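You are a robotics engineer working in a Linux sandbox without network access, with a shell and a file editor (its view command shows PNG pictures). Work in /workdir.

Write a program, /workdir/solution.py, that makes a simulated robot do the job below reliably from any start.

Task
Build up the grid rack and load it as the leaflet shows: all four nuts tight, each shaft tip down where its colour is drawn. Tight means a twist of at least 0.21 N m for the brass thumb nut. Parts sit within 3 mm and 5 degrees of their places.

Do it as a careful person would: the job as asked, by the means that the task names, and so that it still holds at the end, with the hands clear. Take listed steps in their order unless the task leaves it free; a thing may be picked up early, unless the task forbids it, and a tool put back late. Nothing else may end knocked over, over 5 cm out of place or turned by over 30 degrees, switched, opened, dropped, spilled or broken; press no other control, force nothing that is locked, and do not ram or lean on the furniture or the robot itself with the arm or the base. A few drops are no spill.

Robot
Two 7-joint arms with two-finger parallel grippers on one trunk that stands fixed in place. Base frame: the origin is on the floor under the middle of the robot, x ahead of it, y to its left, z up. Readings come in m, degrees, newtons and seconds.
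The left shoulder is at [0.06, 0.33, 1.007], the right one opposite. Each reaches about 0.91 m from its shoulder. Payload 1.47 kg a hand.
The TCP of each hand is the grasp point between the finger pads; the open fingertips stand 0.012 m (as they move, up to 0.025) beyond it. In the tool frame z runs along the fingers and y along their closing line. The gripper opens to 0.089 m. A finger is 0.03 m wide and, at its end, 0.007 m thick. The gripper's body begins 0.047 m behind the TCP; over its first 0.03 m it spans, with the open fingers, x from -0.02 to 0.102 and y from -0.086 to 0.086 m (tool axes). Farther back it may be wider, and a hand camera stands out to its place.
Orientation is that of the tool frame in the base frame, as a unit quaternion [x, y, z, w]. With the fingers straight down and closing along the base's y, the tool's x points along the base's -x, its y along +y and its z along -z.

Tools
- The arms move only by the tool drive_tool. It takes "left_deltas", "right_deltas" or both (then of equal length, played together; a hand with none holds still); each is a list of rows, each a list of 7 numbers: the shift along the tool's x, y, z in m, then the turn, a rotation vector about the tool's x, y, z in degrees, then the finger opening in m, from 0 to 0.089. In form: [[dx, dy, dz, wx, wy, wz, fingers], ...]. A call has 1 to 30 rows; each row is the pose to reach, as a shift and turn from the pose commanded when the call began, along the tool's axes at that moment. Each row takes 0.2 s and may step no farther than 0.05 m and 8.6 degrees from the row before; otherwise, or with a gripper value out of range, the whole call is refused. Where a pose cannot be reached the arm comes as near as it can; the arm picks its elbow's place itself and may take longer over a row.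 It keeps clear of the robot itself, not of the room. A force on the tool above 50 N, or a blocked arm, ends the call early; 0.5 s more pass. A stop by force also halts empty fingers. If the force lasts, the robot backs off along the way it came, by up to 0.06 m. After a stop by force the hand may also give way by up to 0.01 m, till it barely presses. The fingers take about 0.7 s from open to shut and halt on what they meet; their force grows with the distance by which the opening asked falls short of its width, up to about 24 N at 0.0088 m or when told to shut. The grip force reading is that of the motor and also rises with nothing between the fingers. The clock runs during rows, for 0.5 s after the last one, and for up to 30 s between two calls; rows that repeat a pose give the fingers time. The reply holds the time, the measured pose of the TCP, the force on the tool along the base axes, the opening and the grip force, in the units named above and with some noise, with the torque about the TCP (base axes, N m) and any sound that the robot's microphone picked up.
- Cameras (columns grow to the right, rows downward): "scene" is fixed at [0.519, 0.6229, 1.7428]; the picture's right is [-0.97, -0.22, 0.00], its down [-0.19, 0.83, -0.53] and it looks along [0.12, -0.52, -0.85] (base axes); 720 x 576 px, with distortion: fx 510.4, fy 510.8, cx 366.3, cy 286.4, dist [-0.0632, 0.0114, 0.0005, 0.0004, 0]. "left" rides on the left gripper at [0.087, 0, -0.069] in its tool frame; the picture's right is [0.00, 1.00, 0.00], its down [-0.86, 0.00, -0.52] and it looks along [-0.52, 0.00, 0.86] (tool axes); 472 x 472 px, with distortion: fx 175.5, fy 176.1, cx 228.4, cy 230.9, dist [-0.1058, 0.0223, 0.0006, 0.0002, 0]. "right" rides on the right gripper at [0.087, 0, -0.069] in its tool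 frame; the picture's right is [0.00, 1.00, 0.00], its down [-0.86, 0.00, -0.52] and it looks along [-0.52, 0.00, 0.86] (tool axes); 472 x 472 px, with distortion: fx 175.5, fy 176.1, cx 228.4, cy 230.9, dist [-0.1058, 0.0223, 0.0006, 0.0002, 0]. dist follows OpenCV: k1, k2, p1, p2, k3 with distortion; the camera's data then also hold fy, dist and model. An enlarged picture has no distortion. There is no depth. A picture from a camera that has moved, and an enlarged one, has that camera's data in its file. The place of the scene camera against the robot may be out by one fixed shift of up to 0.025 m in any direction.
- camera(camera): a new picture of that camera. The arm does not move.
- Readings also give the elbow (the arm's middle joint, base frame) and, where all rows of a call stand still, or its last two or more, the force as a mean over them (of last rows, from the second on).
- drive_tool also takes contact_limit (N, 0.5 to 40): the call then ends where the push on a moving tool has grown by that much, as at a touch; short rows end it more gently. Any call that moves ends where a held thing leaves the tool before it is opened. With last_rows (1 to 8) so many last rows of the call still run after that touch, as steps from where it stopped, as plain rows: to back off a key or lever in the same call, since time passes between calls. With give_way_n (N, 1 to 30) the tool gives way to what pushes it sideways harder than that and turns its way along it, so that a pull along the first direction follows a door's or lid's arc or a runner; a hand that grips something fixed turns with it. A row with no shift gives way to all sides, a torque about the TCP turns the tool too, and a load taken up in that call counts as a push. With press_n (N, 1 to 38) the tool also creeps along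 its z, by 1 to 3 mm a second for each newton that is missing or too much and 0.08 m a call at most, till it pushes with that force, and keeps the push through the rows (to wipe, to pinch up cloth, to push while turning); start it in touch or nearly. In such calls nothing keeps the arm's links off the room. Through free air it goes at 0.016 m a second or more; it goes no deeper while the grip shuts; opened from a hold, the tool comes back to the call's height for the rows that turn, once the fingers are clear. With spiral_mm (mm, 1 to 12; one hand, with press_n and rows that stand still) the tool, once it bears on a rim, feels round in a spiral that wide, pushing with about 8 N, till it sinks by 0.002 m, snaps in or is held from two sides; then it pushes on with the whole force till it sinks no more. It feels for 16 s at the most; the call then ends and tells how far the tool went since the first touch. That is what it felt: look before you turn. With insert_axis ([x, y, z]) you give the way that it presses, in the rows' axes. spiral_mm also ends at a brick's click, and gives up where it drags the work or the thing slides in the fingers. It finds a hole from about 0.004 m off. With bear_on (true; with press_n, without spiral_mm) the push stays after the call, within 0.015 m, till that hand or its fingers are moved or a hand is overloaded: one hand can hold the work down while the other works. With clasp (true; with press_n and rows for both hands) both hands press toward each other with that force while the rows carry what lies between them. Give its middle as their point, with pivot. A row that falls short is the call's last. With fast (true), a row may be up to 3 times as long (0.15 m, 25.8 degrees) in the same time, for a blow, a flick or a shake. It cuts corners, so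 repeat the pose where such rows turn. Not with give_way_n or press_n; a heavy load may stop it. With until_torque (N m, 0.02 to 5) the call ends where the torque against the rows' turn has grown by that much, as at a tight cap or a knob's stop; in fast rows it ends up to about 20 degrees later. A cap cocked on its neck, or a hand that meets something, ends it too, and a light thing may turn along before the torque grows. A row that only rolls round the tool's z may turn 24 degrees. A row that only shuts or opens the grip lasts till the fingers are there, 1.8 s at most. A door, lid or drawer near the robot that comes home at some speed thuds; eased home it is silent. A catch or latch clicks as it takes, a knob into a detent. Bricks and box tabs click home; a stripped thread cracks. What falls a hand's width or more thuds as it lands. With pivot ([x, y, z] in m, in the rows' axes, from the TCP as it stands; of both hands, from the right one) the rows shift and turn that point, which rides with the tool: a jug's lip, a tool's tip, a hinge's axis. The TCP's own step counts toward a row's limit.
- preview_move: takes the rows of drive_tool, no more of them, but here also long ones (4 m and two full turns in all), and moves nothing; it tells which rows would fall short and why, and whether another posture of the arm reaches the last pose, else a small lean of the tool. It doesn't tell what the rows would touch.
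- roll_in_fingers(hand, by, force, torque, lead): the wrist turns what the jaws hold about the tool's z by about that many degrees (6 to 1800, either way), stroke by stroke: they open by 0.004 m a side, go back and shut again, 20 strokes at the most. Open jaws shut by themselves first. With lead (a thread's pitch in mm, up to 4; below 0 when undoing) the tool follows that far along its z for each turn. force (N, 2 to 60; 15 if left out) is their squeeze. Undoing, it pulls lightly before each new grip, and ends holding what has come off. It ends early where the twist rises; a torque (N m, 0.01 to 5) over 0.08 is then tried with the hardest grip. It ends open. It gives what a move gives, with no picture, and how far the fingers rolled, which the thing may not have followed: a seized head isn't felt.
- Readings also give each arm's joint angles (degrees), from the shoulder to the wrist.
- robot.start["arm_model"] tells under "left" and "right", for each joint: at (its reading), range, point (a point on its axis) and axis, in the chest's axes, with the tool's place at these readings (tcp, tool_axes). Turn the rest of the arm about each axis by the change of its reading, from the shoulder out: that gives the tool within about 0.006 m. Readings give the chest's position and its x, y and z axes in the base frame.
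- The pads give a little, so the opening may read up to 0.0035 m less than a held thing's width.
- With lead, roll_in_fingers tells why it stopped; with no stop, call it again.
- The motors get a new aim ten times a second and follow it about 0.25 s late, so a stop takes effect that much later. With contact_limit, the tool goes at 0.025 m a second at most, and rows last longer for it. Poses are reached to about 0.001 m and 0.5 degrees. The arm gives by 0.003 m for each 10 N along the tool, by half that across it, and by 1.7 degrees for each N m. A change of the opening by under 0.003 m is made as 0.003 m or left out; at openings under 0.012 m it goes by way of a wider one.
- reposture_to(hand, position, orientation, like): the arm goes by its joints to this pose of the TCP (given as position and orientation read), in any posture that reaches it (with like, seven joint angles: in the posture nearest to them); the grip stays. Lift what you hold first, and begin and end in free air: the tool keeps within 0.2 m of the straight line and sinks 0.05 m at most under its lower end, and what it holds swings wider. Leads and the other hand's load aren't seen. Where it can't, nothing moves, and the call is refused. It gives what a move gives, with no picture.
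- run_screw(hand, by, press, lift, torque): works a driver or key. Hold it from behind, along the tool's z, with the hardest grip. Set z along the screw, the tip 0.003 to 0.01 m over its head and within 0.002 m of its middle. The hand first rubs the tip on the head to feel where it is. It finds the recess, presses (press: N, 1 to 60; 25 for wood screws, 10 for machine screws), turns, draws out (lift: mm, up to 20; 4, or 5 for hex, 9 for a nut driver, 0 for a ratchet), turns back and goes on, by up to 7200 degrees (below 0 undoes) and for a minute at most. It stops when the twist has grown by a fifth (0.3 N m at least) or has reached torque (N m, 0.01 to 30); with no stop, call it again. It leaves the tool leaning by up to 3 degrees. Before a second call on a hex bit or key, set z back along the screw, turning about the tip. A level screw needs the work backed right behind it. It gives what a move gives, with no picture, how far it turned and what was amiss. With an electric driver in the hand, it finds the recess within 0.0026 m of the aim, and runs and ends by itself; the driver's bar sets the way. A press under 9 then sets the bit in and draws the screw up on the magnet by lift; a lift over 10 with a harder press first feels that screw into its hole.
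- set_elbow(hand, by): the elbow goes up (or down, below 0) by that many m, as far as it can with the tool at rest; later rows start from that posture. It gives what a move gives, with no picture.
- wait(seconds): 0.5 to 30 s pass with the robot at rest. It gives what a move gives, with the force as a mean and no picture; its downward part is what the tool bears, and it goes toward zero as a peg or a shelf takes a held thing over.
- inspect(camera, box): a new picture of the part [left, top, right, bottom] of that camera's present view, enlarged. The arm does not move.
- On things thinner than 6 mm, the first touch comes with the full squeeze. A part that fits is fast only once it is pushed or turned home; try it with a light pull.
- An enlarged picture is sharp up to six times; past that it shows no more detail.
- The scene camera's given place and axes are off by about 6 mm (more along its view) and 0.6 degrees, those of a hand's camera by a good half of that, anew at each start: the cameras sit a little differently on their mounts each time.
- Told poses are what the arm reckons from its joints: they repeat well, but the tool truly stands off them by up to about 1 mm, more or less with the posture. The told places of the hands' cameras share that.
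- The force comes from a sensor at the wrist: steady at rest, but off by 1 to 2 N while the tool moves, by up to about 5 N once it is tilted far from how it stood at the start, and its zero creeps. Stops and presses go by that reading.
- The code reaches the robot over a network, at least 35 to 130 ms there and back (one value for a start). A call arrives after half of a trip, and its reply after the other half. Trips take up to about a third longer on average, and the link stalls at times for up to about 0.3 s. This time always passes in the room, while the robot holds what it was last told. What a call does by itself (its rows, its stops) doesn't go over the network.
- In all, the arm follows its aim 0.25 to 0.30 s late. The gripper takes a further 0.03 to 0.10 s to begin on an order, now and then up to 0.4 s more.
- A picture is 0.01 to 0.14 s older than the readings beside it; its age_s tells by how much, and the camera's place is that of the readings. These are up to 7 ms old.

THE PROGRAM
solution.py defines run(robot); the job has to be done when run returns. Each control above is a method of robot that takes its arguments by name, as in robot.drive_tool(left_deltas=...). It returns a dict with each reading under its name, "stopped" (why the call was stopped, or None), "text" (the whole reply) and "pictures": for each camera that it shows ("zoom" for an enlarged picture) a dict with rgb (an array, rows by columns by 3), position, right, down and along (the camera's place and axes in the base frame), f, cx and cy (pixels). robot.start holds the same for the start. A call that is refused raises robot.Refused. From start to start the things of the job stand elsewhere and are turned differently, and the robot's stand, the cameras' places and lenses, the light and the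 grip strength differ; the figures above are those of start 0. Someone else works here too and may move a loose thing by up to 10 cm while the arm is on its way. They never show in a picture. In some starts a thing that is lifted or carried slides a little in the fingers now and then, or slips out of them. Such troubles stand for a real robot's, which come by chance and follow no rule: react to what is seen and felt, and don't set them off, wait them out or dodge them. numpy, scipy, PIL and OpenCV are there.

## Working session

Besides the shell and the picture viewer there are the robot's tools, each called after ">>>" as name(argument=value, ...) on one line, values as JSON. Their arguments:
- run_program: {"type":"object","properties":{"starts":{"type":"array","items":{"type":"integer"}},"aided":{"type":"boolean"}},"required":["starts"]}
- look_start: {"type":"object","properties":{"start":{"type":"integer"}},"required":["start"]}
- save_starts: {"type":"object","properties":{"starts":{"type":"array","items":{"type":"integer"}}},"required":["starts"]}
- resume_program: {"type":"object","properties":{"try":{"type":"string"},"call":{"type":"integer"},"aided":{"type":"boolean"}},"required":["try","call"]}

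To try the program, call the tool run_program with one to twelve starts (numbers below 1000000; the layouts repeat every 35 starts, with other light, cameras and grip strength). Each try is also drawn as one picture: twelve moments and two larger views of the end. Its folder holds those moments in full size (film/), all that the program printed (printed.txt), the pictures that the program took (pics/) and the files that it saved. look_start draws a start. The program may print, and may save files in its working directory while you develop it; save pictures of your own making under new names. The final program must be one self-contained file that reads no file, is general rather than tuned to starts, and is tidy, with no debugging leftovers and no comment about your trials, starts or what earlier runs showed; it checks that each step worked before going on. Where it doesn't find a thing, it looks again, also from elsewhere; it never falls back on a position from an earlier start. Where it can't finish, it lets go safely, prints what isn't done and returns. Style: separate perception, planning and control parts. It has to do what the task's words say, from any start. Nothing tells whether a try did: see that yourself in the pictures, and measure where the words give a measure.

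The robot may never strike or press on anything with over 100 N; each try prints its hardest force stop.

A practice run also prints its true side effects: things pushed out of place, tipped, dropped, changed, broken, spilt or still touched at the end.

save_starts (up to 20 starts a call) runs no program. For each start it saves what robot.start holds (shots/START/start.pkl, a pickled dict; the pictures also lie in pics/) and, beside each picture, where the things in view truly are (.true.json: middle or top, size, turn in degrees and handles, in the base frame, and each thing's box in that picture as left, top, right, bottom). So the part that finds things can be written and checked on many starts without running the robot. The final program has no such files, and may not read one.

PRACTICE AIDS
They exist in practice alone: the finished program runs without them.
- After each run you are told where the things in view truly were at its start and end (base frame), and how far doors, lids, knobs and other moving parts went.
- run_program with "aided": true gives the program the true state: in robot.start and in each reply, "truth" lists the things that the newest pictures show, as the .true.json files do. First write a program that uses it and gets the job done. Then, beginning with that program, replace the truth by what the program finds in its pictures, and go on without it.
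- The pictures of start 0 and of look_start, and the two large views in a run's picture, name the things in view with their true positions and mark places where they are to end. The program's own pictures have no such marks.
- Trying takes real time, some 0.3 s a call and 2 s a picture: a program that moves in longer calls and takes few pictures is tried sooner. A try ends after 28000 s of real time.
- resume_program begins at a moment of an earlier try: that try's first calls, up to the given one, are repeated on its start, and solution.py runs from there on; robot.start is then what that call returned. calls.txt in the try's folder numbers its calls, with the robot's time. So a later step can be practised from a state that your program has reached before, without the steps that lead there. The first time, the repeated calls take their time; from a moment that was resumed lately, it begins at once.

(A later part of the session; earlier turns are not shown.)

```bash
cd /workdir; sed -n 380,702p src/e_job.py; cat src/d_control.py
```

```text
    def install(self, kind, place, fit):
        """Fits a part of a kind, unless one has got to the place by itself, and checks that it sits there."""
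        if not self.holder():
            if self.arrived(kind, place):
                return
            self.seek_lost()
            if self.arrived(kind, place):
                return
        fit(kind, place)
        if not self.arrived(kind, place):
            raise Failure(f"the {kind.name} does not sit in its place")

    def arrived(self, kind, place):
        """Whether a part that was let go or lost near a place sits there; it then counts as built in."""
        bench, goal = self.bench, self.bench.at(*place)
        for parts in (bench.lost, bench.loose):
            for part in parts:
                if part.kind == kind and np.linalg.norm((part.pose.p - goal)[:2]) < 0.04 and part.pose.p[2] > goal[2] - 0.02:
                    pose = self.deck_pose(goal) if kind == PLATE else self.seated_pose(kind, place)
                    if pose is not None:
                        parts.remove(part)
                        bench.built.append(Part(kind, pose))
                        return True
        return False

    def seated_pose(self, kind, place):
        """The frame of the round part at a place, or None; a nut may still stand high on its thread."""
        side = min(SIDES, key=lambda side: np.linalg.norm(self.hands[side].pose.p - self.bench.at(*place)))
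        hand, goal = self.use(side), self.bench.at(*place)
        if np.linalg.norm((hand.pose.p - goal)[:2]) > 0.03 or not 0.01 < hand.pose.p[2] - goal[2] < 0.07:
            hand.travel([tool_at(goal + UP * 0.05, hand.model.bearing(goal), 50)], HEAD_OPENING)
        play = 0.006 if kind == NUT else 0.0
        top = self.top_near(side, kind, goal + UP * play, 0.006, 0.012, plugged=True)
        if top is None or np.linalg.norm((top - goal)[:2]) > 0.005 or abs(top[2] - goal[2] - play) > 0.007 + play:
            return None
        return upright(top, 0.0)

    def deck_pose(self, goal):
        """The frame of the grid plate if it lies on the spacers, else None."""
        hand, deck = self.use("left"), Pose(goal, self.bench.rack.R)
        hand.travel([tool_at(goal + UP * (HEAD_LENGTH + 0.03), hand.model.bearing(goal), 50)], HEAD_OPENING)
        found = fit_plate(self.eyes["left"].zoom(goal, 0.17), [deck])
        if found is None or np.linalg.norm(found.p - goal) > 0.007 or angle_between(found.R, deck.R) > 2.5:
            return None
        return upright(np.append(found.p[:2], goal[2]), heading(found.R[:, 0]))

    def free_nuts(self):
        """Moves the nuts that the finished rack would shut in."""
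        for _ in range(TRIES):
            self.seek_lost()
            finished = self.bench.finished()
            shut_in = [nut for nut in self.bench.loose if nut.kind == NUT and nut.pose.p[0] > finished.rack.p[0]
                       and nut_space(self.models, nut, finished) < 0.004]
            if not shut_in:
                return
            self.rearrange(shut_in[0])

    def slip_on(self, hand, place, step, depth, limit):
        """Feels the held part's bore onto the stud at a place; gives the tool's pose right over the stud."""
        yaw = facing(hand.pose)
        over = standing(hand.held.pose, self.stud_top(hand.side, place[:2]) + UP * (hand.held.kind.length + 0.005), yaw)
        hand.glide(shifted(over, UP * 0.008), step=0.012)
        return hand.feel_in(over, search_pattern(yaw, step, 2)[:13], depth, 0.004, limit)

    def fit_spacer(self, kind, place):
        def stations(model, held):
            return stud_stations(model, held, self.bench.at(*place[:2], STUD_HEIGHT), SPACER_LENGTH, STUD_HEIGHT + 0.004)

        hand = self.holder()
        if hand is None:
            spacer = min(self.stock(SPACER), key=lambda part: (self.on_peg(part), part.pose.p[1]))
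            hand = self.fetch(spacer, SPACER_HOLDS, lambda grip: stations(self.hands[grip.side].model, grip.held))
        self.present(hand, functools.partial(stations, hand.model))
        over = self.slip_on(hand, place, 0.002, 0.014, 4.0)
        seat = shifted(over, -UP * (STUD_HEIGHT + 0.005))
        if not any(hand.feel_to(seat, limit, 0.005) < 0.01 for limit in (7.0, 12.0)):
            hand.float_to(over, shifted(over, UP * 0.012), step=0.01)
            raise Failure("the spacer did not slide down the stud")
        hand.let_go(SPACER_OPENING, UP * 0.06)

    def on_peg(self, spacer):
        return spacer.lean < 1 and abs(spacer.pose.p[2] - self.bench.table - SPACER_STAND_HEIGHT - SPACER_LENGTH) < 0.002

    def fit_plate(self, kind, place):
        bench = self.bench
        hand = self.use("left")

        def stations(held):
            over = plate_over_studs(bench.rack, plate_pitch(hand.model, held, bench.rack))
            return [compose(plate, inverse(held)) for plate in (shifted(over, bench.rack.R @ (-0.02, 0.05, 0.022)), over)]

        if hand.held is None:
            plate = self.stock(PLATE)[0]
            grip = fitting_grip(hand.model, plate, bench)
            if grip is None:
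                self.restore_plate(plate)
                raise Failure("the grid plate had to be moved first")
            self.pick(plate, grip, [grip.approach, grip.pose, shifted(grip.pose, UP * 0.17), *stations(grip.held)])
        self.measure_held_plate(hand)
        hand.carry(*stations(hand.held.pose))
        shift = np.mean([self.stud_top("left", corner) - bench.at(*corner, STUD_HEIGHT) for corner in CORNERS if corner[1] < 0], axis=0)
        self.measure_held_plate(hand)
        hand.glide(shifted(stations(hand.held.pose)[1], shift + UP * 0.004), step=0.012)
        self.measure_held_plate(hand)
        pitch = plate_pitch(hand.model, hand.held.pose, bench.rack)
        over = hand.feel_in(shifted(stations(hand.held.pose)[1], shift), search_pattern(0.0, 0.0015, 2), 0.013 + pitch * 0.0026, 0.003, 4.0)
        seat = Pose(np.append(compose(over, hand.held.pose).p[:2], bench.at(*place)[2] - 0.002), bench.rack.R)
        hand.move(compose(seat, inverse(hand.held.pose)), step=0.002, angle=1.0, contact_limit=8.0)
        hand.let_go(PLATE_OPENING, -hand.pose.R[:, 2] * 0.05)

    def measure_held_plate(self, hand):
        """Finds the grid plate in a hand, where it may have swung about the closing line."""
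        load, tool = hand.load.pose, hand.pose
        swings = sorted(range(-42, 43, 7), key=abs)
        plate = fit_plate(self.eyes[hand.side].view(), [turned(load, load.p, tool.R[:, 1], swing) for swing in swings])
        if plate is None:
            raise Failure("the grid plate is not seen in the hand")
        hand.hold(PLATE, plate)

    def start_nut(self, kind, place):
        def stations(model, held):
            return stud_stations(model, held, self.bench.at(*place[:2], STUD_HEIGHT), NUT_HEIGHT, 0.012)

        hand = self.holder()
        if hand is None:
            nut = min(self.stock(NUT), key=lambda nut: (nut.lean < 15 and nut_space(self.models, nut, self.bench) < 0.004,
                                                        -nut.pose.p[1] * np.sign(place[1])))
            hand = self.fetch(nut, NUT_HOLDS if nut.lean < 15 else None, lambda grip: stations(self.hands[grip.side].model, grip.held))
        self.present(hand, functools.partial(stations, hand.model))
        self.slip_on(hand, place, 0.0012, 0.013, 3.0)
        hand.let_go(NUT_OPENING, UP * 0.035)

    def tighten(self, place):
        """Turns the nut at a place till, three strokes running, the twist is more than it has to be or the pads slip."""
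        side = "left" if place[1] > 0 else "right"
        hand, bench = self.use(side), self.bench
        foot = bench.at(*place[:2], DECK_HEIGHT + NUT_PAD_HEIGHT)
        axes = turning_axes(hand.model, foot, bench)
        if axes is None:
            raise Failure("a nut is out of reach")
        yaw, tilt, half = axes

        def pose(swing, rise=0.0):
            return tool_at(foot + UP * rise, yaw + swing, tilt, nut_pads(tilt))

        def sweep(start, end, opening):
            return [(pose(swing), opening) for swing in np.linspace(start, end, int(abs(end - start) / 8) + 2)[1:]]

        hand.travel([pose(0, 0.035), *(pose(swing) for swing in np.linspace(-half, half, 7))], NUT_OPENING)
        foot = np.append(self.stud_top(side, place[:2])[:2], foot[2])
        hand.settle(pose(0, 0.035), 0.001)
        if hand.feel_to(pose(0), 4.0) > 0.0025:
            raise Failure("the fingers did not get down beside the nut")
        hand.drive(sweep(0.0, -half, NUT_OPENING) + [(pose(-half), NUT_OPENING)] * 3)
        idle = hand.reading("ft_torque")[2]
        now, hits, total = -half, 0, 0.0
        while hits < 3 and total < 9 * 360:
            hand.drive([(hand.aim, NUT_OPENING), *sweep(now, half, NUT_OPENING), (pose(half), 0.0)])
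            twist = float(np.clip(0.0095 * hand.reading("grasp_force"), 0.22, 0.3))
            stopped = hand.drive(sweep(half, -half, 0.0), until_torque=twist)
            now = wrapped(heading(hand.aim.R[:, 0]) - yaw)
            total += half - now
            firm = (not hits or half - now < 45) if stopped else hand.reading("ft_torque")[2] - idle > 0.12
            hits = hits + 1 if firm else 0
        hand.drive([(hand.aim, NUT_OPENING), *sweep(now, 0.0, NUT_OPENING)])
        hand.glide(pose(0, 0.035))
        top = self.top_near(side, NUT, bench.at(*place), 0.004, 0.012, plugged=True)
        if hits < 3 or top is None or top[2] > bench.at(*place)[2] + 0.004:
            raise Failure("the nut is not tight on the grid plate")

    def top_from_above(self, kind, guess):
        """An upright part's top as the left camera sees it, always from the same place relative to it; or None."""
        hand = self.use("left")
        grip = standing(head_hold(hand.model, guess), guess, hand.model.bearing(guess))
        view = within_reach(hand.model, shifted(grip, UP * 0.045))
        if np.linalg.norm(hand.pose.p - view.p) > 0.004:
            hand.travel([view], HEAD_OPENING)
        return self.top_near("left", kind, guess, 0.008, 0.008, plugged=True)

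    def gauge(self):
        """Finds where the shafts' caps are to be from the four nuts, so that the camera's own errors cancel."""
        self.use("left")
        offsets = []
        for corner in CORNERS:
            guess = self.bench.at(*corner, DECK_HEIGHT + NUT_HEIGHT)
            top = self.top_from_above(NUT, guess)
            if top is None or np.linalg.norm((top - guess)[:2]) > 0.006:
                raise Failure("a nut is not seen on its stud")
            offsets.append((top - guess) * [1, 1, 0])
        slopes = np.linalg.lstsq(np.insert(CORNERS, 2, 1, axis=1), np.array(offsets), rcond=None)[0]
        self.seats = {cell: self.bench.at(*cell, DECK_HEIGHT + HEAD_LENGTH) + [*cell, 1] @ slopes for cell in CELLS}

    def load_shaft(self, kind, place):
        """The right hand takes a lying shaft by its body and stands it up; the left takes it by its head."""
        left, right = self.hands["left"], self.hands["right"]
        seat = self.seats[place[:2]]
        wanted = head_hold(left.model, seat)

        def stations(held):
            seated = standing(held, seat, left.model.bearing(seat))
            return [shifted(seated, UP * (SHAFT_LENGTH - HEAD_LENGTH + 0.012)), seated]

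        if self.holder() is None:
            shaft = min(self.stock(kind), key=lambda part: (self.in_tray(part), -part.pose.p[1]))
            if shaft.lean < 30:
                self.fetch(shaft, HEAD_HOLDS, lambda grip: stations(grip.held), ["left"])
            else:
                self.fetch(shaft, BODY_HOLDS, lambda grip: [shifted(grip.pose, UP * 0.1), handover(
                    right.model, left.model, grip.held, wanted, self.bench.without(shaft))], ["right"])
        if right.held:
            self.pass_shaft(wanted, stations(wanted))
        right.travel([side_post(self.bench)])
        self.bench.rack = self.racks["left"]
        self.present(left, stations)
        self.centre_shaft(kind, seat, self.insert_shaft(*stations(left.held.pose)))

    def in_tray(self, shaft):
        return abs(shaft.lean - 90) < 1 and abs(shaft.pose.p[2] - self.bench.rack.p[2]) < 0.002

    def pass_shaft(self, wanted, onward):
        left, right, bench = self.hands["left"], self.hands["right"], self.bench
        kind = right.held.kind
        self.present(right, lambda held: [handover(right.model, left.model, held, wanted, bench)])
        right.settle(standing(right.held.pose, right.load.pose.p, facing(right.pose)), 0.001)
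        taken = standing(wanted, right.load.pose.p, facing(right.pose) - HANDOVER_ANGLE)
        bench.rack = self.racks["left"]
        bench.fixtures["giver"] = [*part_solids(right.load), slab(right.pose, (0.11, 0.07), -0.3, -0.04)]
        try:
            left.travel([shifted(taken, UP * 0.05), taken, *onward], HEAD_OPENING)
        finally:
            del bench.fixtures["giver"]
        cap = right.load.pose.p
        for rise, within in ((0.025, 0.02), (0.0, 0.008), (0.0, 0.008)):
            cap = self.top_near("left", kind, cap, within, within)
            if cap is None:
                raise Failure("the shaft's cap is not seen")
            goal = shifted(taken, cap - compose(taken, wanted).p + UP * rise)
            if np.linalg.norm(left.pose.p - goal.p) > 0.0015 and left.feel_to(goal, step=0.005) > 0.004:
                left.float_to(shifted(goal, UP * 0.05), step=0.01)
                raise Failure("the fingers did not get down beside the shaft's head")
        if not left.shut_on(2 * HEAD_RADIUS):
            left.fingers(HEAD_OPENING)
            raise Failure("the fingers missed the shaft's head")
        right.held = None
        left.hold(kind, upright(cap, 0.0))
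        right.fingers(0.06)
        right.glide(withdrawn(right.pose, 0.12))

    def insert_shaft(self, over, seated):
        """Lowers the shaft into its cell, tip, hexagon and shoulder in turn; gives the pose in which it was let go."""
        hand, yaw = self.hands["left"], facing(over)
        try:
            hand.feel_in(over, [level(yaw) * far for far in (0.0, 0.008, -0.008, 0.016, -0.016)], 0.066, 0.005, 4.0)
            hand.float_to(shifted(over, -UP * 0.066), step=0.005)
            near = shifted(seated, UP * 0.02)
            if hand.feel_to(near, step=0.005) > 0.003:
                raise Failure("the shaft's body caught in its cell")
            hand.feel_in(near, search_pattern(yaw, 0.002, 2)[:11], 0.023, 0.008, 5.0)
        except Failure:
            if hand.held:
                hand.float_to(Pose(np.append(hand.aim.p[:2], over.p[2]), hand.aim.R), step=0.01)
            raise
        release = hand.pose
        hand.let_go(HEAD_OPENING, UP * 0.045)
        return release

    def centre_shaft(self, kind, seat, release):
        """Shifts a shaft that hangs in its cell to the cell's middle, taking it again where it was let go."""
        hand = self.hands["left"]
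        for _ in range(4):
            cap = self.top_from_above(kind, seat)
            if cap is None or abs(cap[2] - seat[2]) > 0.006 or np.linalg.norm((cap - seat)[:2]) < 0.0012:
                return
            hand.glide(shifted(release, UP * 0.035), step=0.015)
            if hand.feel_to(release, step=0.005) < 0.003 and hand.shut_on(2 * HEAD_RADIUS):
                forward = level(facing(release))
                release = shifted(release, (seat - cap) * [1, 1, 0] + forward * (forward @ (hand.pose.p - release.p)))
                hand.float_to(shifted(hand.pose, UP * 0.003))
                hand.settle(shifted(release, UP * 0.002), 0.0005)
                hand.move(release, rest=1)
                release = Pose(np.append(hand.pose.p[:2], release.p[2]), release.R)
            hand.fingers(HEAD_OPENING)
            hand.float_to(shifted(release, UP * 0.045), step=0.015)

    def load_cell(self, index):
        self.install(SHAFTS[self.colours[index]], (*CELLS[index], DECK_HEIGHT + HEAD_LENGTH), self.load_shaft)

    def review(self):
        """Looks once more at each shaft's cap on the finished rack."""
        self.look("left", self.bench.at(0, 0, DECK_HEIGHT + HEAD_LENGTH), 0.15, distance=0.22)
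        for colour, seat in zip(self.colours, self.seats.values()):
            cap = self.top_near("left", SHAFTS[colour], seat, 0.008, 0.0)
            if cap is None or np.linalg.norm(cap - seat) > 0.007:
                raise Failure(f"a {colour} shaft is no longer seen in its place")

    def steps(self):
        """The leaflet's steps in their order, each as what it does, a method and its arguments."""
        yield "find the parts and read the leaflet", self.survey, ()
        yield "move the nuts out from behind the rack", self.free_nuts, ()
        for number, corner in enumerate(CORNERS, 1):
            yield f"fit spacer {number}", self.install, (SPACER, (*corner, SPACER_LENGTH), self.fit_spacer)
        yield "fit the grid plate", self.install, (PLATE, (0, 0, DECK_HEIGHT), self.fit_plate)
        for number, corner in enumerate(CORNERS, 1):
            place = (*corner, DECK_HEIGHT + NUT_HEIGHT)
            yield f"start nut {number}", self.install, (NUT, place, self.start_nut)
            yield f"tighten nut {number}", self.tighten, (place,)
        yield "measure the rack by its nuts", self.gauge, ()
        for index in range(len(CELLS)):
            yield f"load shaft {index + 1}", self.load_cell, (index,)
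        yield "check the finished rack", self.review, ()

    def work(self):
        steps = self.steps()
        for name, step, arguments in steps:
            try:
                self.persist(step, *arguments)
            except Failure as failure:
                print(f"Stopped, as {failure}. Not done:", ", ".join([name, *(later[0] for later in steps)]))
        self.stand_clear()


def run(robot):
    Job(robot).work()
# ---------------------------------------------------------------------------
# Control
# ---------------------------------------------------------------------------
class Link:
    """The robot together with its newest readings."""

    def __init__(self, robot):
        self.robot = robot
        self.readings = dict(robot.start)

    def call(self, control, **arguments):
        try:
            reply = getattr(self.robot, control)(**arguments)
        except self.robot.Refused as refusal:
            raise Failure(f"{control} was refused: {refusal}") from refusal
        self.readings.update(reply)
        return reply


class Hand:
    """One arm with its gripper. held is the part in its fingers, in the tool frame."""

    def __init__(self, link, side, bench):
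        self.link, self.side, self.bench = link, side, bench
        self.model = ArmModel(link.robot.start, side)
        self.aim, self.grip = self.pose, FULL_OPENING
        self.held = None

    def reading(self, name):
        return np.array(self.link.readings[f"{self.side}_{name}"], float)

    @property
    def pose(self):
        return Pose(self.reading("position"), Rotation.from_quat(self.reading("orientation")).as_matrix())

    @property
    def joints(self):
        return self.reading("joint angles")

    @property
    def opening(self):
        return float(self.reading("opening"))

    @property
    def load(self):
        """The held part in the base frame."""
        return Part(self.held.kind, compose(self.pose, self.held.pose))

    def spheres(self, opening=0.0):
        opening = max(opening, self.opening)
        spheres = [finger_spheres(opening), hand_spheres(opening)]
        return np.vstack(spheres + [part_spheres(self.held)] if self.held else spheres)

    def hold(self, kind, pose):
        """Notes where the part in the fingers is now."""
        self.held = Part(kind, compose(inverse(self.pose), pose))

    def part_from_load(self):
        """From now on the load has to be seen again before it counts as anywhere."""
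        self.bench.lost.append(self.load)
        self.held = None

    def drive(self, steps, **options):
        """Plays (pose, opening) steps, 30 a call. Gives the reason of an early end, or None."""
        for first in range(0, len(steps), 30):
            poses, openings = zip(*steps[first:first + 30])
            rows = []
            for pose, opening in zip(poses, openings):
                local = compose(inverse(self.aim), pose)
                rows.append([*local.p.tolist(), *Rotation.from_matrix(local.R).as_rotvec(degrees=True).tolist(), opening])
            stopped = self.link.call("drive_tool", **{f"{self.side}_deltas": rows}, **options)["stopped"]
            self.grip = openings[-1]
            self.aim = nearest_on([self.aim, *poses], self.pose) if stopped else poses[-1]
            if self.held and (self.opening < 0.006 or "left the tool" in (stopped or "")):
                self.aim = self.pose
                self.part_from_load()
                raise Failure(f"the {self.bench.lost[-1].kind.name} slipped out of the fingers")
            if stopped:
                return stopped
        return None

    def move(self, *poses, step=0.035, angle=7.0, opening=None, rest=0, **options):
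        """Goes through the poses in straight lines, and stays at the last for some rows."""
        opening = self.grip if opening is None else opening
        way = along([self.aim, *poses], step, angle) + [poses[-1]] * rest
        return self.drive([(pose, opening) for pose in way], **options)

    def float_to(self, *poses, **options):
        """A move that ends at rest in free air, where the measured pose is the one to count on from."""
        stopped = self.move(*poses, rest=3, **options)
        self.aim = self.pose
        return stopped

    def glide(self, *poses, **options):
        """A move through free air, which has to arrive."""
        stopped = self.float_to(*poses, **options)
        for _ in range(2):
            if not stopped and np.linalg.norm(self.pose.p - poses[-1].p) > 0.003:
                stopped = self.float_to(poses[-1], step=0.012)
        if stopped or np.linalg.norm(self.pose.p - poses[-1].p) > 0.006:
            raise Failure(f"the {self.side} hand did not get where it was sent ({stopped or 'out of reach'})")

    def settle(self, pose, within=0.0006):
        """Goes to a pose nearby and takes out what is left of the miss."""
        for _ in range(3):
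            if np.linalg.norm(self.pose.p - pose.p) < within and angle_between(self.pose.R, pose.R) < 0.4:
                break
            self.float_to(pose, step=0.012)

    def fingers(self, opening):
        self.drive([(self.aim, opening)])

    def feel_to(self, goal, limit=5.0, step=0.004):
        """Goes toward a pose till something bears against it, not just jolts it; gives the distance that was left."""
        free = self.reading("ft_force")
        for _ in range(3):
            if not self.move(goal, step=step, contact_limit=limit) or np.linalg.norm(self.reading("ft_force") - free) > 0.35 * limit:
                break
        return np.linalg.norm(self.pose.p - goal.p)

    def feel_in(self, above, shifts, depth, slack, limit):
        """Lowers the load from a pose, with one shift after another, till it goes in; gives that pose."""
        for shift in shifts:
            start = shifted(above, shift)
            self.settle(start)
            if self.feel_to(shifted(start, -UP * depth), limit, 0.002) < slack:
                return start
            self.float_to(start, step=0.005)
        raise Failure(f"the {self.held.kind.name} did not go in")

    def wipe(self, shift, force):
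        """Goes along a level shift while it presses down."""
        down = (-UP @ self.aim.R).tolist()
        self.drive([(self.aim, self.grip)] * 4 + [(pose, self.grip) for pose in between(self.aim, shifted(self.aim, shift), 0.005, 5.0)],
                   press_n=force, insert_axis=down)
        self.aim = self.pose

    def shut_on(self, width):
        """Shuts the fingers; whether they met a part of this width."""
        self.fingers(0.0)
        return width - 0.006 < self.opening < width + 0.003

    def let_go(self, opening, clear):
        """Opens the fingers and moves them away by the shift clear."""
        self.part_from_load()
        self.fingers(opening)
        self.float_to(within_reach(self.model, shifted(self.pose, clear)), step=0.015)

    def rise_to(self, height, **options):
        slant = escape(self.model, self.pose, self.spheres(), self.bench)
        self.float_to(*rising(self.model, self.pose, height, slant), **options)

    def reposture(self, pose, joints):
        """Swings the arm by its joints into a posture; False if that way is not free."""
        swing = np.linspace(self.joints, joints, 20)
        if clearance(*self.model.all_spheres(swing, self.spheres()), self.bench.solids()).min() < 0.02:
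            return False
        try:
            self.link.call("reposture_to", hand=self.side, position=pose.p.tolist(),
                           orientation=Rotation.from_matrix(pose.R).as_quat().tolist(), like=joints.tolist())
        except Failure:
            return False
        self.aim = self.pose
        return True

    def travel(self, way, opening=None):
        """Goes round all obstacles to the first pose of a way, in a posture that suits the whole way."""
        model, bench, spheres = self.model, self.bench, self.spheres(opening or 0.0)
        pace = {"step": 0.02, "angle": 5.0} if self.held else {}
        route = clear_route(model, self.joints, self.pose, way[0], spheres, bench)
        strain = model.strain(self.joints[None], route + way[1:], bench.solids())[0]
        if strain > (80 if self.held else 5):
            gate = rising(model, way[0], bench.table + 0.34, escape(model, way[0], spheres, bench))[-1]
            joints, eased = model.best_posture([gate, *way], bench.solids(), self.joints)
            if eased < strain - 2:
                self.rise_to(gate.p[2], **pace)
                if not self.reposture(gate, joints):
                    self.float_to(*clear_route(model, self.joints, self.pose, gate, spheres, bench), **pace)
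                    self.reposture(gate, joints)
                route = clear_route(model, self.joints, self.pose, way[0], spheres, bench)
        if opening is not None and len(route) > 2 and route[1].p[2] > route[0].p[2]:
            self.move(route.pop(1), **pace)
        if not self.held and gaps(stacked(along(route, 0.01, 3.0)), spheres, bench.solids()).min() < 0.006:
            pace = {"step": 0.01, "contact_limit": 12.0}
        self.glide(*route[1:], opening=opening, **pace)

    def carry(self, *way):
        """Brings the load to the first pose of a way, low over the table where it stays upright and the arm allows that."""
        load = self.held.pose.R[:, 2]
        if self.held.kind != PLATE and (self.pose.R @ load) @ (way[0].R @ load) > 0.9:
            route, solids = low_route(self.model, self.pose, way[0], self.spheres(), self.bench), self.bench.solids()
            if (squeeze(route, self.spheres(), solids) < 0.003
                    and self.model.strain(self.joints[None], [*route, *way[1:]], solids)[0] < 80):
                return self.glide(*route[1:], step=0.016, angle=5.0)
        return self.travel(list(way))


class Eye:
    """A camera, on a hand or fixed in the room."""

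    def __init__(self, link, name, hands):
        self.link, self.name, self.hands = link, name, hands
        self.mount, self.cast = np.zeros(6), 1.0
        self.first = link.robot.start["pictures"][name]
        self.place = compose(inverse(self.carrier()), View(self.first).told)

    def carrier(self):
        return self.hands[self.name].pose if self.name in self.hands else upright([0, 0, 0], 0)

    def blockers(self):
        """Spheres of both arms, but for those of this camera's own housing."""
        parts = [hand.model.link_spheres(hand.joints[None]) for hand in self.hands.values()]
        spheres = [np.column_stack([centres[0], radii]) for centres, radii in parts]
        for hand in self.hands.values():
            own = np.vstack([finger_spheres(hand.opening), hand_spheres(hand.opening)])
            spheres.append(np.column_stack([placed(hand.pose, own), own[:, 3]]))
        spheres = np.vstack(spheres)
        lens = compose(self.carrier(), self.place).p
        return spheres[np.linalg.norm(spheres[:, :3] - lens, axis=1) > spheres[:, 3] + 0.005]

    def developed(self, picture):
        """The view in a new picture, which also tells where the hand has got to since its last reading."""
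        if self.name in self.hands:
            self.link.readings[f"{self.name}_position"] = np.array(picture["position"]) - self.carrier().R @ self.place.p
        return View(picture, self.mount, self.cast, self.blockers())

    def view(self):
        return self.developed(self.link.call("camera", camera=self.name)["pictures"][self.name])

    def zoom(self, centre, radius):
        """An enlarged picture of a ball of this radius."""
        whole = View(self.first)
        whole.pose = nudged(compose(self.carrier(), self.place), self.mount)
        outline = ring(radius, count=12)[:, :3] @ whole.pose.R.T + centre
        pixels = np.clip(whole.project(outline), 0, whole.size)
        side = np.clip(np.ptp(pixels, axis=0).max(), whole.size.min() / 8, whole.size.min())
        corner = np.clip((pixels.min(0) + pixels.max(0) - side) / 2, 0, whole.size - side)
        box = [int(value) for value in (*corner, *(corner + side))]
        return self.developed(self.link.call("inspect", camera=self.name, box=box)["pictures"]["zoom"])
```

```bash
cd /workdir; sed -n 1,330p src/b_see.py
```

```text
# ---------------------------------------------------------------------------
# Perception
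# ---------------------------------------------------------------------------
# Hue, its spread, the least and the most saturation, and the least brightness.
COLOURS = {"red": (355, 16, 0.5, 1, 0.13), "blue": (222, 20, 0.45, 1, 0.13), "orange": (23, 10, 0.55, 1, 0.13),
           "brass": (48, 13, 0.33, 1, 0.13), "steel": (0, 180, 0, 0.17, 0.3)}


def colour_mask(rgb, name):
    hue, spread, least, most, brightness = COLOURS[name]
    h, s, v = cv2.split(cv2.cvtColor(np.nan_to_num(rgb).astype(np.float32) / 255, cv2.COLOR_RGB2HSV))
    return (np.abs(wrapped(h - hue)) <= spread) & (s >= least) & (s <= most) & (v > brightness)


class View:
    """A picture with its camera's place and colour cast corrected, and the spheres that block its sight."""

    def __init__(self, picture, mount=np.zeros(6), cast=1.0, blockers=None):
        self.rgb = (picture["rgb"] / cast).astype(np.float32)
        axes = np.array([picture["right"], picture["down"], picture["along"]], float).T
        self.told = Pose(np.array(picture["position"], float), Rotation.from_matrix(axes).as_matrix())
        self.focal = np.array([picture["f"], picture.get("fy", picture["f"])], float)
        self.centre = np.array([picture["cx"], picture["cy"]], float) - 0.5
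        self.lens = np.array(picture.get("dist", np.zeros(5)), float)
        self.size = np.array(self.rgb.shape[1::-1])
        self.blockers = blockers
        self.pose = nudged(self.told, mount)

    def project(self, points):
        local = (points - self.pose.p) @ self.pose.R
        depth = np.maximum(local[..., 2], 1e-3)
        x, y = local[..., 0] / depth, local[..., 1] / depth
        k1, k2, p1, p2, k3 = self.lens
        r2 = np.minimum(x * x + y * y, 6.0)
        radial = 1 + r2 * (k1 + r2 * (k2 + r2 * k3))
        return np.stack([x * radial + 2 * p1 * x * y + p2 * (r2 + 2 * x * x),
                         y * radial + 2 * p2 * x * y + p1 * (r2 + 2 * y * y)], -1) * self.focal + self.centre

    def rays(self, pixels):
        flat = cv2.undistortPoints(((pixels - self.centre) / self.focal)[:, None], np.eye(3), self.lens)[:, 0]
        return np.column_stack([flat, np.ones(len(flat))]) @ self.pose.R.T

    def at_height(self, pixels, height):
        """Where the pixels' lines of sight meet level planes."""
        rays = self.rays(pixels)
        return self.pose.p + rays * ((height - self.pose.p[2]) / np.minimum(rays[:, 2], -1e-3))[:, None]

    def scale(self, points):
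        """Pixels to the metre at these points."""
        return self.focal[0] / np.maximum((points - self.pose.p) @ self.pose.R[:, 2], 1e-3)

    def shows(self, points):
        pixels = self.project(points)
        inside = ((pixels > 2) & (pixels < self.size - 3)).all(-1)
        sight, centres = points - self.pose.p, self.blockers[:, :3] - self.pose.p
        share = np.clip(sight @ centres.T / (sight ** 2).sum(1, keepdims=True), 0, 1)
        miss = np.linalg.norm(share[:, :, None] * sight[:, None] - centres, axis=2)
        return inside & (miss > self.blockers[:, 3]).all(1)

    def sample(self, pixels):
        pixels = pixels.astype(np.float32)
        return cv2.remap(self.rgb, pixels[..., 0], pixels[..., 1], cv2.INTER_LINEAR, borderValue=(np.nan,) * 3)

    def only(self, colour):
        """The same view with nothing in it but one colour."""
        view = copy.copy(self)
        view.rgb = cv2.GaussianBlur(np.dstack([colour_mask(self.rgb, colour)] * 3) * np.float32(255), (0, 0), 0.8)
        return view

    def within(self, frame):
        """The same view in the coordinates of another frame."""
        view = copy.copy(self)
        view.pose = compose(inverse(frame), self.pose)
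        return view

    def colours(self, points):
        return self.sample(self.project(points)[None])

    def share_of(self, colour, points):
        """Which part of the points that the view shows has this colour."""
        shown = self.shows(points)
        return colour_mask(self.colours(points), colour)[0][shown].sum() / max(1, shown.sum())

    def from_above(self, centre, half, step):
        """The level plane round centre, redrawn with x down the rows, and each cell's point."""
        x, y = (np.arange(-round(h / step), round(h / step) + 1) * step for h in half)
        points = centre + np.stack(np.meshgrid(x, y, [0.0], indexing="ij"), -1)[:, :, 0]
        return self.sample(self.project(points)), points


# An outline is an array of rows: a point of an edge, and the direction along that edge.
def ring(radius, centre=(0.0, 0.0), z=0.0, count=36):
    turn = np.arange(count) * 2 * np.pi / count
    outward = np.column_stack([np.cos(turn), np.sin(turn), np.zeros(count)])
    return np.hstack([outward * radius + [*centre, z], np.cross(UP, outward)])


def rectangle(half, centre=(0.0, 0.0), counts=(6, 6)):
    rows = []
    for sign in (-1, 1):
        rows += [[x * half[0], sign * half[1], 0, -sign, 0, 0] for x in np.linspace(-0.8, 0.8, counts[0])]
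        rows += [[sign * half[0], y * half[1], 0, 0, sign, 0] for y in np.linspace(-0.8, 0.8, counts[1])]
    return np.array(rows) + [*centre, 0, 0, 0, 0]


def hole(outline):
    return outline * [1, 1, 1, -1, -1, -1]


RACK_OUTLINE = np.vstack([rectangle(PLATE_HALF, counts=(20, 20))]
                         + [hole(rectangle([SQUARE_HALF] * 2, cell)) for cell in CELLS])
PLATE_OUTLINE = np.vstack([rectangle(PLATE_HALF, counts=(24, 24))] + [hole(ring(CELL_RADIUS, cell)) for cell in CELLS]
                          + [hole(ring(CORNER_HOLE_RADIUS, corner, count=16)) for corner in CORNERS])
STUD_OUTLINE = ring(STUD_TOP_RADIUS)
BORE_OUTLINE = ring(SPACER_BORE_RADIUS)
SPACER_OUTLINE = np.vstack([ring(SPACER_RADIUS - 0.0003), ring(SPACER_MOUTH_RADIUS)])
NUT_OUTLINE = np.vstack([ring(NUT_RADIUS - 0.0002), ring(NUT_BORE_RADIUS, count=24)])
CAP_OUTLINE = ring(HEAD_RADIUS, z=-0.003, count=60)
LYING_SPACER_OUTLINE = rectangle((SPACER_LENGTH / 2, SPACER_RADIUS), counts=(24, 6))
NEST_POINTS = rectangle(np.array(NEST_HALF) - 0.004, counts=(12, 12))[:, :3] - UP * NEST_DEPTH


def placed(pose, points):
    return pose.p + points[:, :3] @ pose.R.T


def edge_field(image):
    """Each cell's edge direction with its angle doubled; strong edges have length one."""
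    dx, dy = (np.nan_to_num(cv2.Sobel(image, cv2.CV_32F, *order)) / 8 for order in ((0, 1), (1, 0)))
    xx, yy, xy = (cv2.GaussianBlur(part.sum(2), (0, 0), 0.7) for part in (dx * dx, dy * dy, dx * dy))
    return np.dstack([xx - yy, 2 * xy]) / (xx + yy + 40)[..., None]


def matches(view, outline, centre, half, step, rises=(0.0,), yaws=(0.0,), least=0.3):
    """Upright poses near centre at which the view shows the outline, as (score, pose), best first."""
    reach = int(np.linalg.norm(outline[:, :2], axis=1).max() / step) + 2
    templates = []
    for yaw in yaws:
        cells = np.round(placed(upright([0, 0, 0], yaw), outline)[:, :2] / step).astype(int) + reach
        doubled = 2 * (np.arctan2(outline[:, 4], outline[:, 3]) + np.radians(yaw + 90))
        template = np.zeros((2 * reach + 1, 2 * reach + 1, 2), np.float32)
        np.add.at(template, tuple(cells.T), np.column_stack([np.cos(doubled), np.sin(doubled)]) / len(outline))
        templates.append(template)
    found = []
    for rise in rises:
        image, points = view.from_above(centre + UP * rise, np.array(half) + reach * step, step)
        field = edge_field(image)
        scores = np.array([cv2.matchTemplate(field, template, cv2.TM_CCORR) for template in templates])
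        best = scores.max(0)
        peaks = (best > least) & (best == cv2.dilate(best, np.ones((reach, reach), np.uint8)))
        found += [(best[i, j], upright(points[i + reach, j + reach], yaws[scores[:, i, j].argmax()]))
                  for i, j in zip(*np.nonzero(peaks))]
    return sorted(found, key=lambda match: -match[0])


Edges = namedtuple("Edges", "view points pixels normals sought")


def find_edges(view, outline, pose, reach):
    """The strongest edge within reach across each point of the outline that the view shows."""
    outline = outline[view.shows(placed(pose, outline))]
    if not len(outline):
        return Edges(view, outline[:, :3], np.zeros((0, 2)), np.zeros((0, 2)), 0)
    points = placed(pose, outline)
    pixels = view.project(points)
    tangents = view.project(points + outline[:, 3:] @ pose.R.T * 1e-4) - pixels
    normals = tangents[:, ::-1] * [1, -1] / (np.linalg.norm(tangents, axis=1, keepdims=True) + 1e-9)
    span = max(3.0, reach * np.median(view.scale(points)))
    offsets = np.linspace(-span, span, 2 * int(span * 1.5) + 1)
    profiles = view.sample(pixels[:, None] + normals[:, None] * offsets[:, None])
    slopes = cv2.GaussianBlur(profiles[:, 2:] - profiles[:, :-2], (7, 1), 1.2) / (offsets[2] - offsets[0])
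    strength = np.nan_to_num(np.linalg.norm(slopes, axis=2))
    peak = (np.sqrt(strength) * (1 - 0.4 * (offsets[1:-1] / span) ** 2)).argmax(1)
    top = strength[np.arange(len(peak)), peak]
    weight = np.maximum(0, strength - 0.6 * top[:, None]) * (np.abs(np.arange(len(offsets) - 2) - peak[:, None]) < 5)
    shift = weight @ offsets[1:-1] / (weight.sum(1) + 1e-9)
    good = (top > 3.0) & (peak > 0) & (peak < len(offsets) - 3)
    return Edges(view, outline[good, :3], (pixels + normals * shift[:, None])[good], normals[good], len(outline))


def edge_misses(edges, pose):
    """How far, in metres, the outline at this pose lies from the edges."""
    points = placed(pose, edges.points)
    return ((edges.view.project(points) - edges.pixels) * edges.normals).sum(1) / edges.view.scale(points)


def agreement(found, pose):
    """Which part of the points sought lies on an edge."""
    hits = sum((np.abs(edge_misses(edges, pose)) < 0.0003 + 0.7 / edges.view.scale(pose.p)).sum() for edges in found)
    return hits / max(20, sum(edges.sought for edges in found))


def fit(views, outline, guess, freedom, reach):
    """The pose at which the outline best lies on the views' edges, and how well it does.

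    freedom holds how far each of the six coordinates may be off the guess (metres and
    degrees in the thing's own axes). The outline may be a function of view and pose."""
    freedom = np.array([*freedom[:3], *np.radians(freedom[3:])])
    free = np.eye(6)[freedom > 0] * freedom
    change = np.zeros(len(free))
    for span in np.geomspace(reach, 0.0008, 5):
        pose = nudged(guess, change @ free)
        found = [find_edges(view, outline(view, pose) if callable(outline) else outline, pose, span) for view in views]

        def misses(trial):
            moved = nudged(guess, trial @ free)
            return np.concatenate([edge_misses(edges, moved) * 4 / span for edges in found] + [0.3 * trial])

        change = least_squares(misses, change, bounds=(-1, 1), loss="cauchy", xtol=1e-4, ftol=1e-4).x
    pose = nudged(guess, change @ free)
    return pose, agreement(found, pose)


def find_rack(view, centre, half, rise, yaws):
    """The rack's frame: the plate with square holes that has the orange base round it."""
    for _, pose in matches(view, RACK_OUTLINE, centre, half, 0.003, np.arange(-rise, rise + 0.001, 0.02), yaws)[:12]:
        if view.share_of("orange", placed(pose, NEST_POINTS)) > 0.2:
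            pose, quality = fit([view], RACK_OUTLINE, pose, (0.02, 0.02, 0.04, 0, 0, 5), 0.006)
            if quality > 0.5:
                return pose
    return None


def calibrate(views, rack):
    """One camera's mounting error and the rack's frame from views all round the rack."""
    change = np.zeros(10)
    spread = np.array([0.004] * 3 + [0.008] * 3 + [0.05] * 3 + [0.1])

    def apply(trial):
        for view in views:
            view.pose = nudged(view.told, trial[:6] * spread[:6])
        return nudged(rack, np.insert(trial[6:] * spread[6:], 3, [0, 0]))

    for span in (0.012, 0.008, 0.005, 0.003, 0.002, 0.0015):
        pose = apply(change)
        found = [find_edges(view, RACK_OUTLINE, pose, span) for view in views]

        def misses(trial):
            moved = apply(trial)
            return np.concatenate([edge_misses(edges, moved) * 4 / span for edges in found] + [0.5 * trial])

        change = least_squares(misses, change, loss="cauchy", xtol=1e-5, ftol=1e-5).x
    pose = apply(change)
    return change[:6] * spread[:6], pose, agreement(found, pose)


def colour_cast(views, rack):
    """How one camera tints what is grey, from the rack's lower plate."""
    spots = placed(rack, np.array([(x, y, 0.0) for x in (-0.07, 0.0, 0.07) for y in (-0.04, 0.04)]))
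    colours = np.vstack([view.colours(spots)[0] for view in views])
    return np.nanmedian(colours / (colours.mean(1, keepdims=True) + 1), axis=0)


def blobs(mask, least):
    """The pixels, as columns and rows, of each patch of a mask."""
    count, labels, stats, _ = cv2.connectedComponentsWithStats(mask.astype(np.uint8))
    return [np.argwhere(labels == k)[:, ::-1].astype(float) for k in range(1, count) if stats[k, 4] >= least]


def find_map(view):
    """The leaflet's view from above: the colours of its discs and their pixels, in the order of CELLS."""
    discs = [(colour, patch.mean(0), len(patch))
             for colour in SHAFTS for patch in blobs(colour_mask(view.rgb, colour), 5)]
    cells = np.array(CELLS)
    ends = np.array([(x, y * 0.15) for x in (-0.05, 0, 0.05) for y in (-1, 1)])
    gaps = (cells[:, None] + cells[None]).reshape(-1, 2) / 2
    gaps = gaps[np.linalg.norm(gaps[:, None] - cells, axis=2).min(1) > 0.03]
    for _, middle, area in discs:
        group = sorted((disc for disc in discs if 0.5 < disc[2] / area < 2), key=lambda disc: np.linalg.norm(disc[1] - middle))[:6]
        if len(group) < 6:
            continue
        sights = view.rays(np.array([disc[1] for disc in group]))
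        leftward = unit(np.cross(UP, sights.mean(0)))
        flat = (sights / np.linalg.norm(sights, axis=1, keepdims=True)) @ np.array([np.cross(unit(sights.mean(0)), leftward), leftward]).T
        flat -= flat.mean(0)
        lengthwise = np.linalg.svd(flat)[2][0]
        lengthwise *= np.sign(lengthwise[1])
        order = np.argsort(-flat @ [lengthwise[1], -lengthwise[0]]).reshape(2, 3)
        order = np.take_along_axis(order, np.argsort((flat @ lengthwise)[order], axis=1), 1).ravel()
        pixels = np.array([group[k][1] for k in order])
        warp = cv2.findHomography(cells, pixels)[0]
        if warp is None:
            continue
        at_cells, at_ends, at_gaps = (cv2.perspectiveTransform(spots[None], warp) for spots in (cells, ends, gaps))
        if (np.abs(at_cells - pixels).max() < 0.2 * np.sqrt(area) + 0.3
                and colour_mask(view.sample(at_ends), "orange").mean() > 0.6
                and not any(colour_mask(view.sample(at_gaps), colour).any() for colour in SHAFTS)):
            return [group[k][0] for k in order], pixels
    return None


def leaflet_frame(view, pixels, table):
    """The middle of the leaflet's board, with x up its slope and y to the left, from the map's discs."""
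    rises = np.array(CELLS)[:, 0] * MAP_SCALE * np.sin(np.radians(LEAFLET_SLANT))
    discs = view.at_height(pixels, table + MAP_HEIGHT + rises)
    yaw = heading(np.array(CELLS)[:, 1] @ (discs - discs.mean(0))) - 90
    chart = Pose(discs.mean(0), rotation(UP, yaw) @ rotation([0, 1, 0], -LEAFLET_SLANT))
    return Pose(at(chart, *LEAFLET_MIDDLE_FROM_MAP), chart.R)


def apart(parts):
    """The parts without those that take up the place of an earlier one."""
    def core(part):
        return at(part.pose, 0, 0, -part.kind.stretches[0][1] / 2)

    kept = []
    for part in parts:
        if all(other.kind != part.kind or np.linalg.norm(core(part) - core(other)) > 1.5 * part.kind.stretches[0][2]
               for other in kept):
            kept.append(part)
    return kept


def locate(view, outline, guess, within, rise=0.0):
    """A level, round face that lies within a distance of the guess, or None; rise is its play in height."""
    step = max(np.linalg.norm(outline[:, :2], axis=1).max() / 20, 1 / view.scale(guess))
    rises = np.linspace(-rise, rise, 2 * int(rise / 0.004) + 1) if rise > 0.004 else [0.0]
    found = matches(view, outline, guess, (within, within), step, rises, least=0.4)
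    if not found:
        return None
    return fit([view], outline, found[0][1], (within, within, rise, 0, 0, 0), max(2 * step, 0.001))[0].p


def find_top(view, kind, guess, within, rise=0.0, plugged=False):
    """The middle of an upright part's top face near the guess, or None; plugged if a stud stands out of it."""
    if kind.colour in SHAFTS:
        return locate(view.only(kind.colour), CAP_OUTLINE, guess, within, rise)
    outline = NUT_OUTLINE if kind == NUT else SPACER_OUTLINE
    top = locate(view, outline[:36] if plugged else outline, guess, within, rise)
    if top is None or (kind == NUT and view.share_of("brass", placed(upright(top, 0.0), ring(0.0095))) < 0.5):
```

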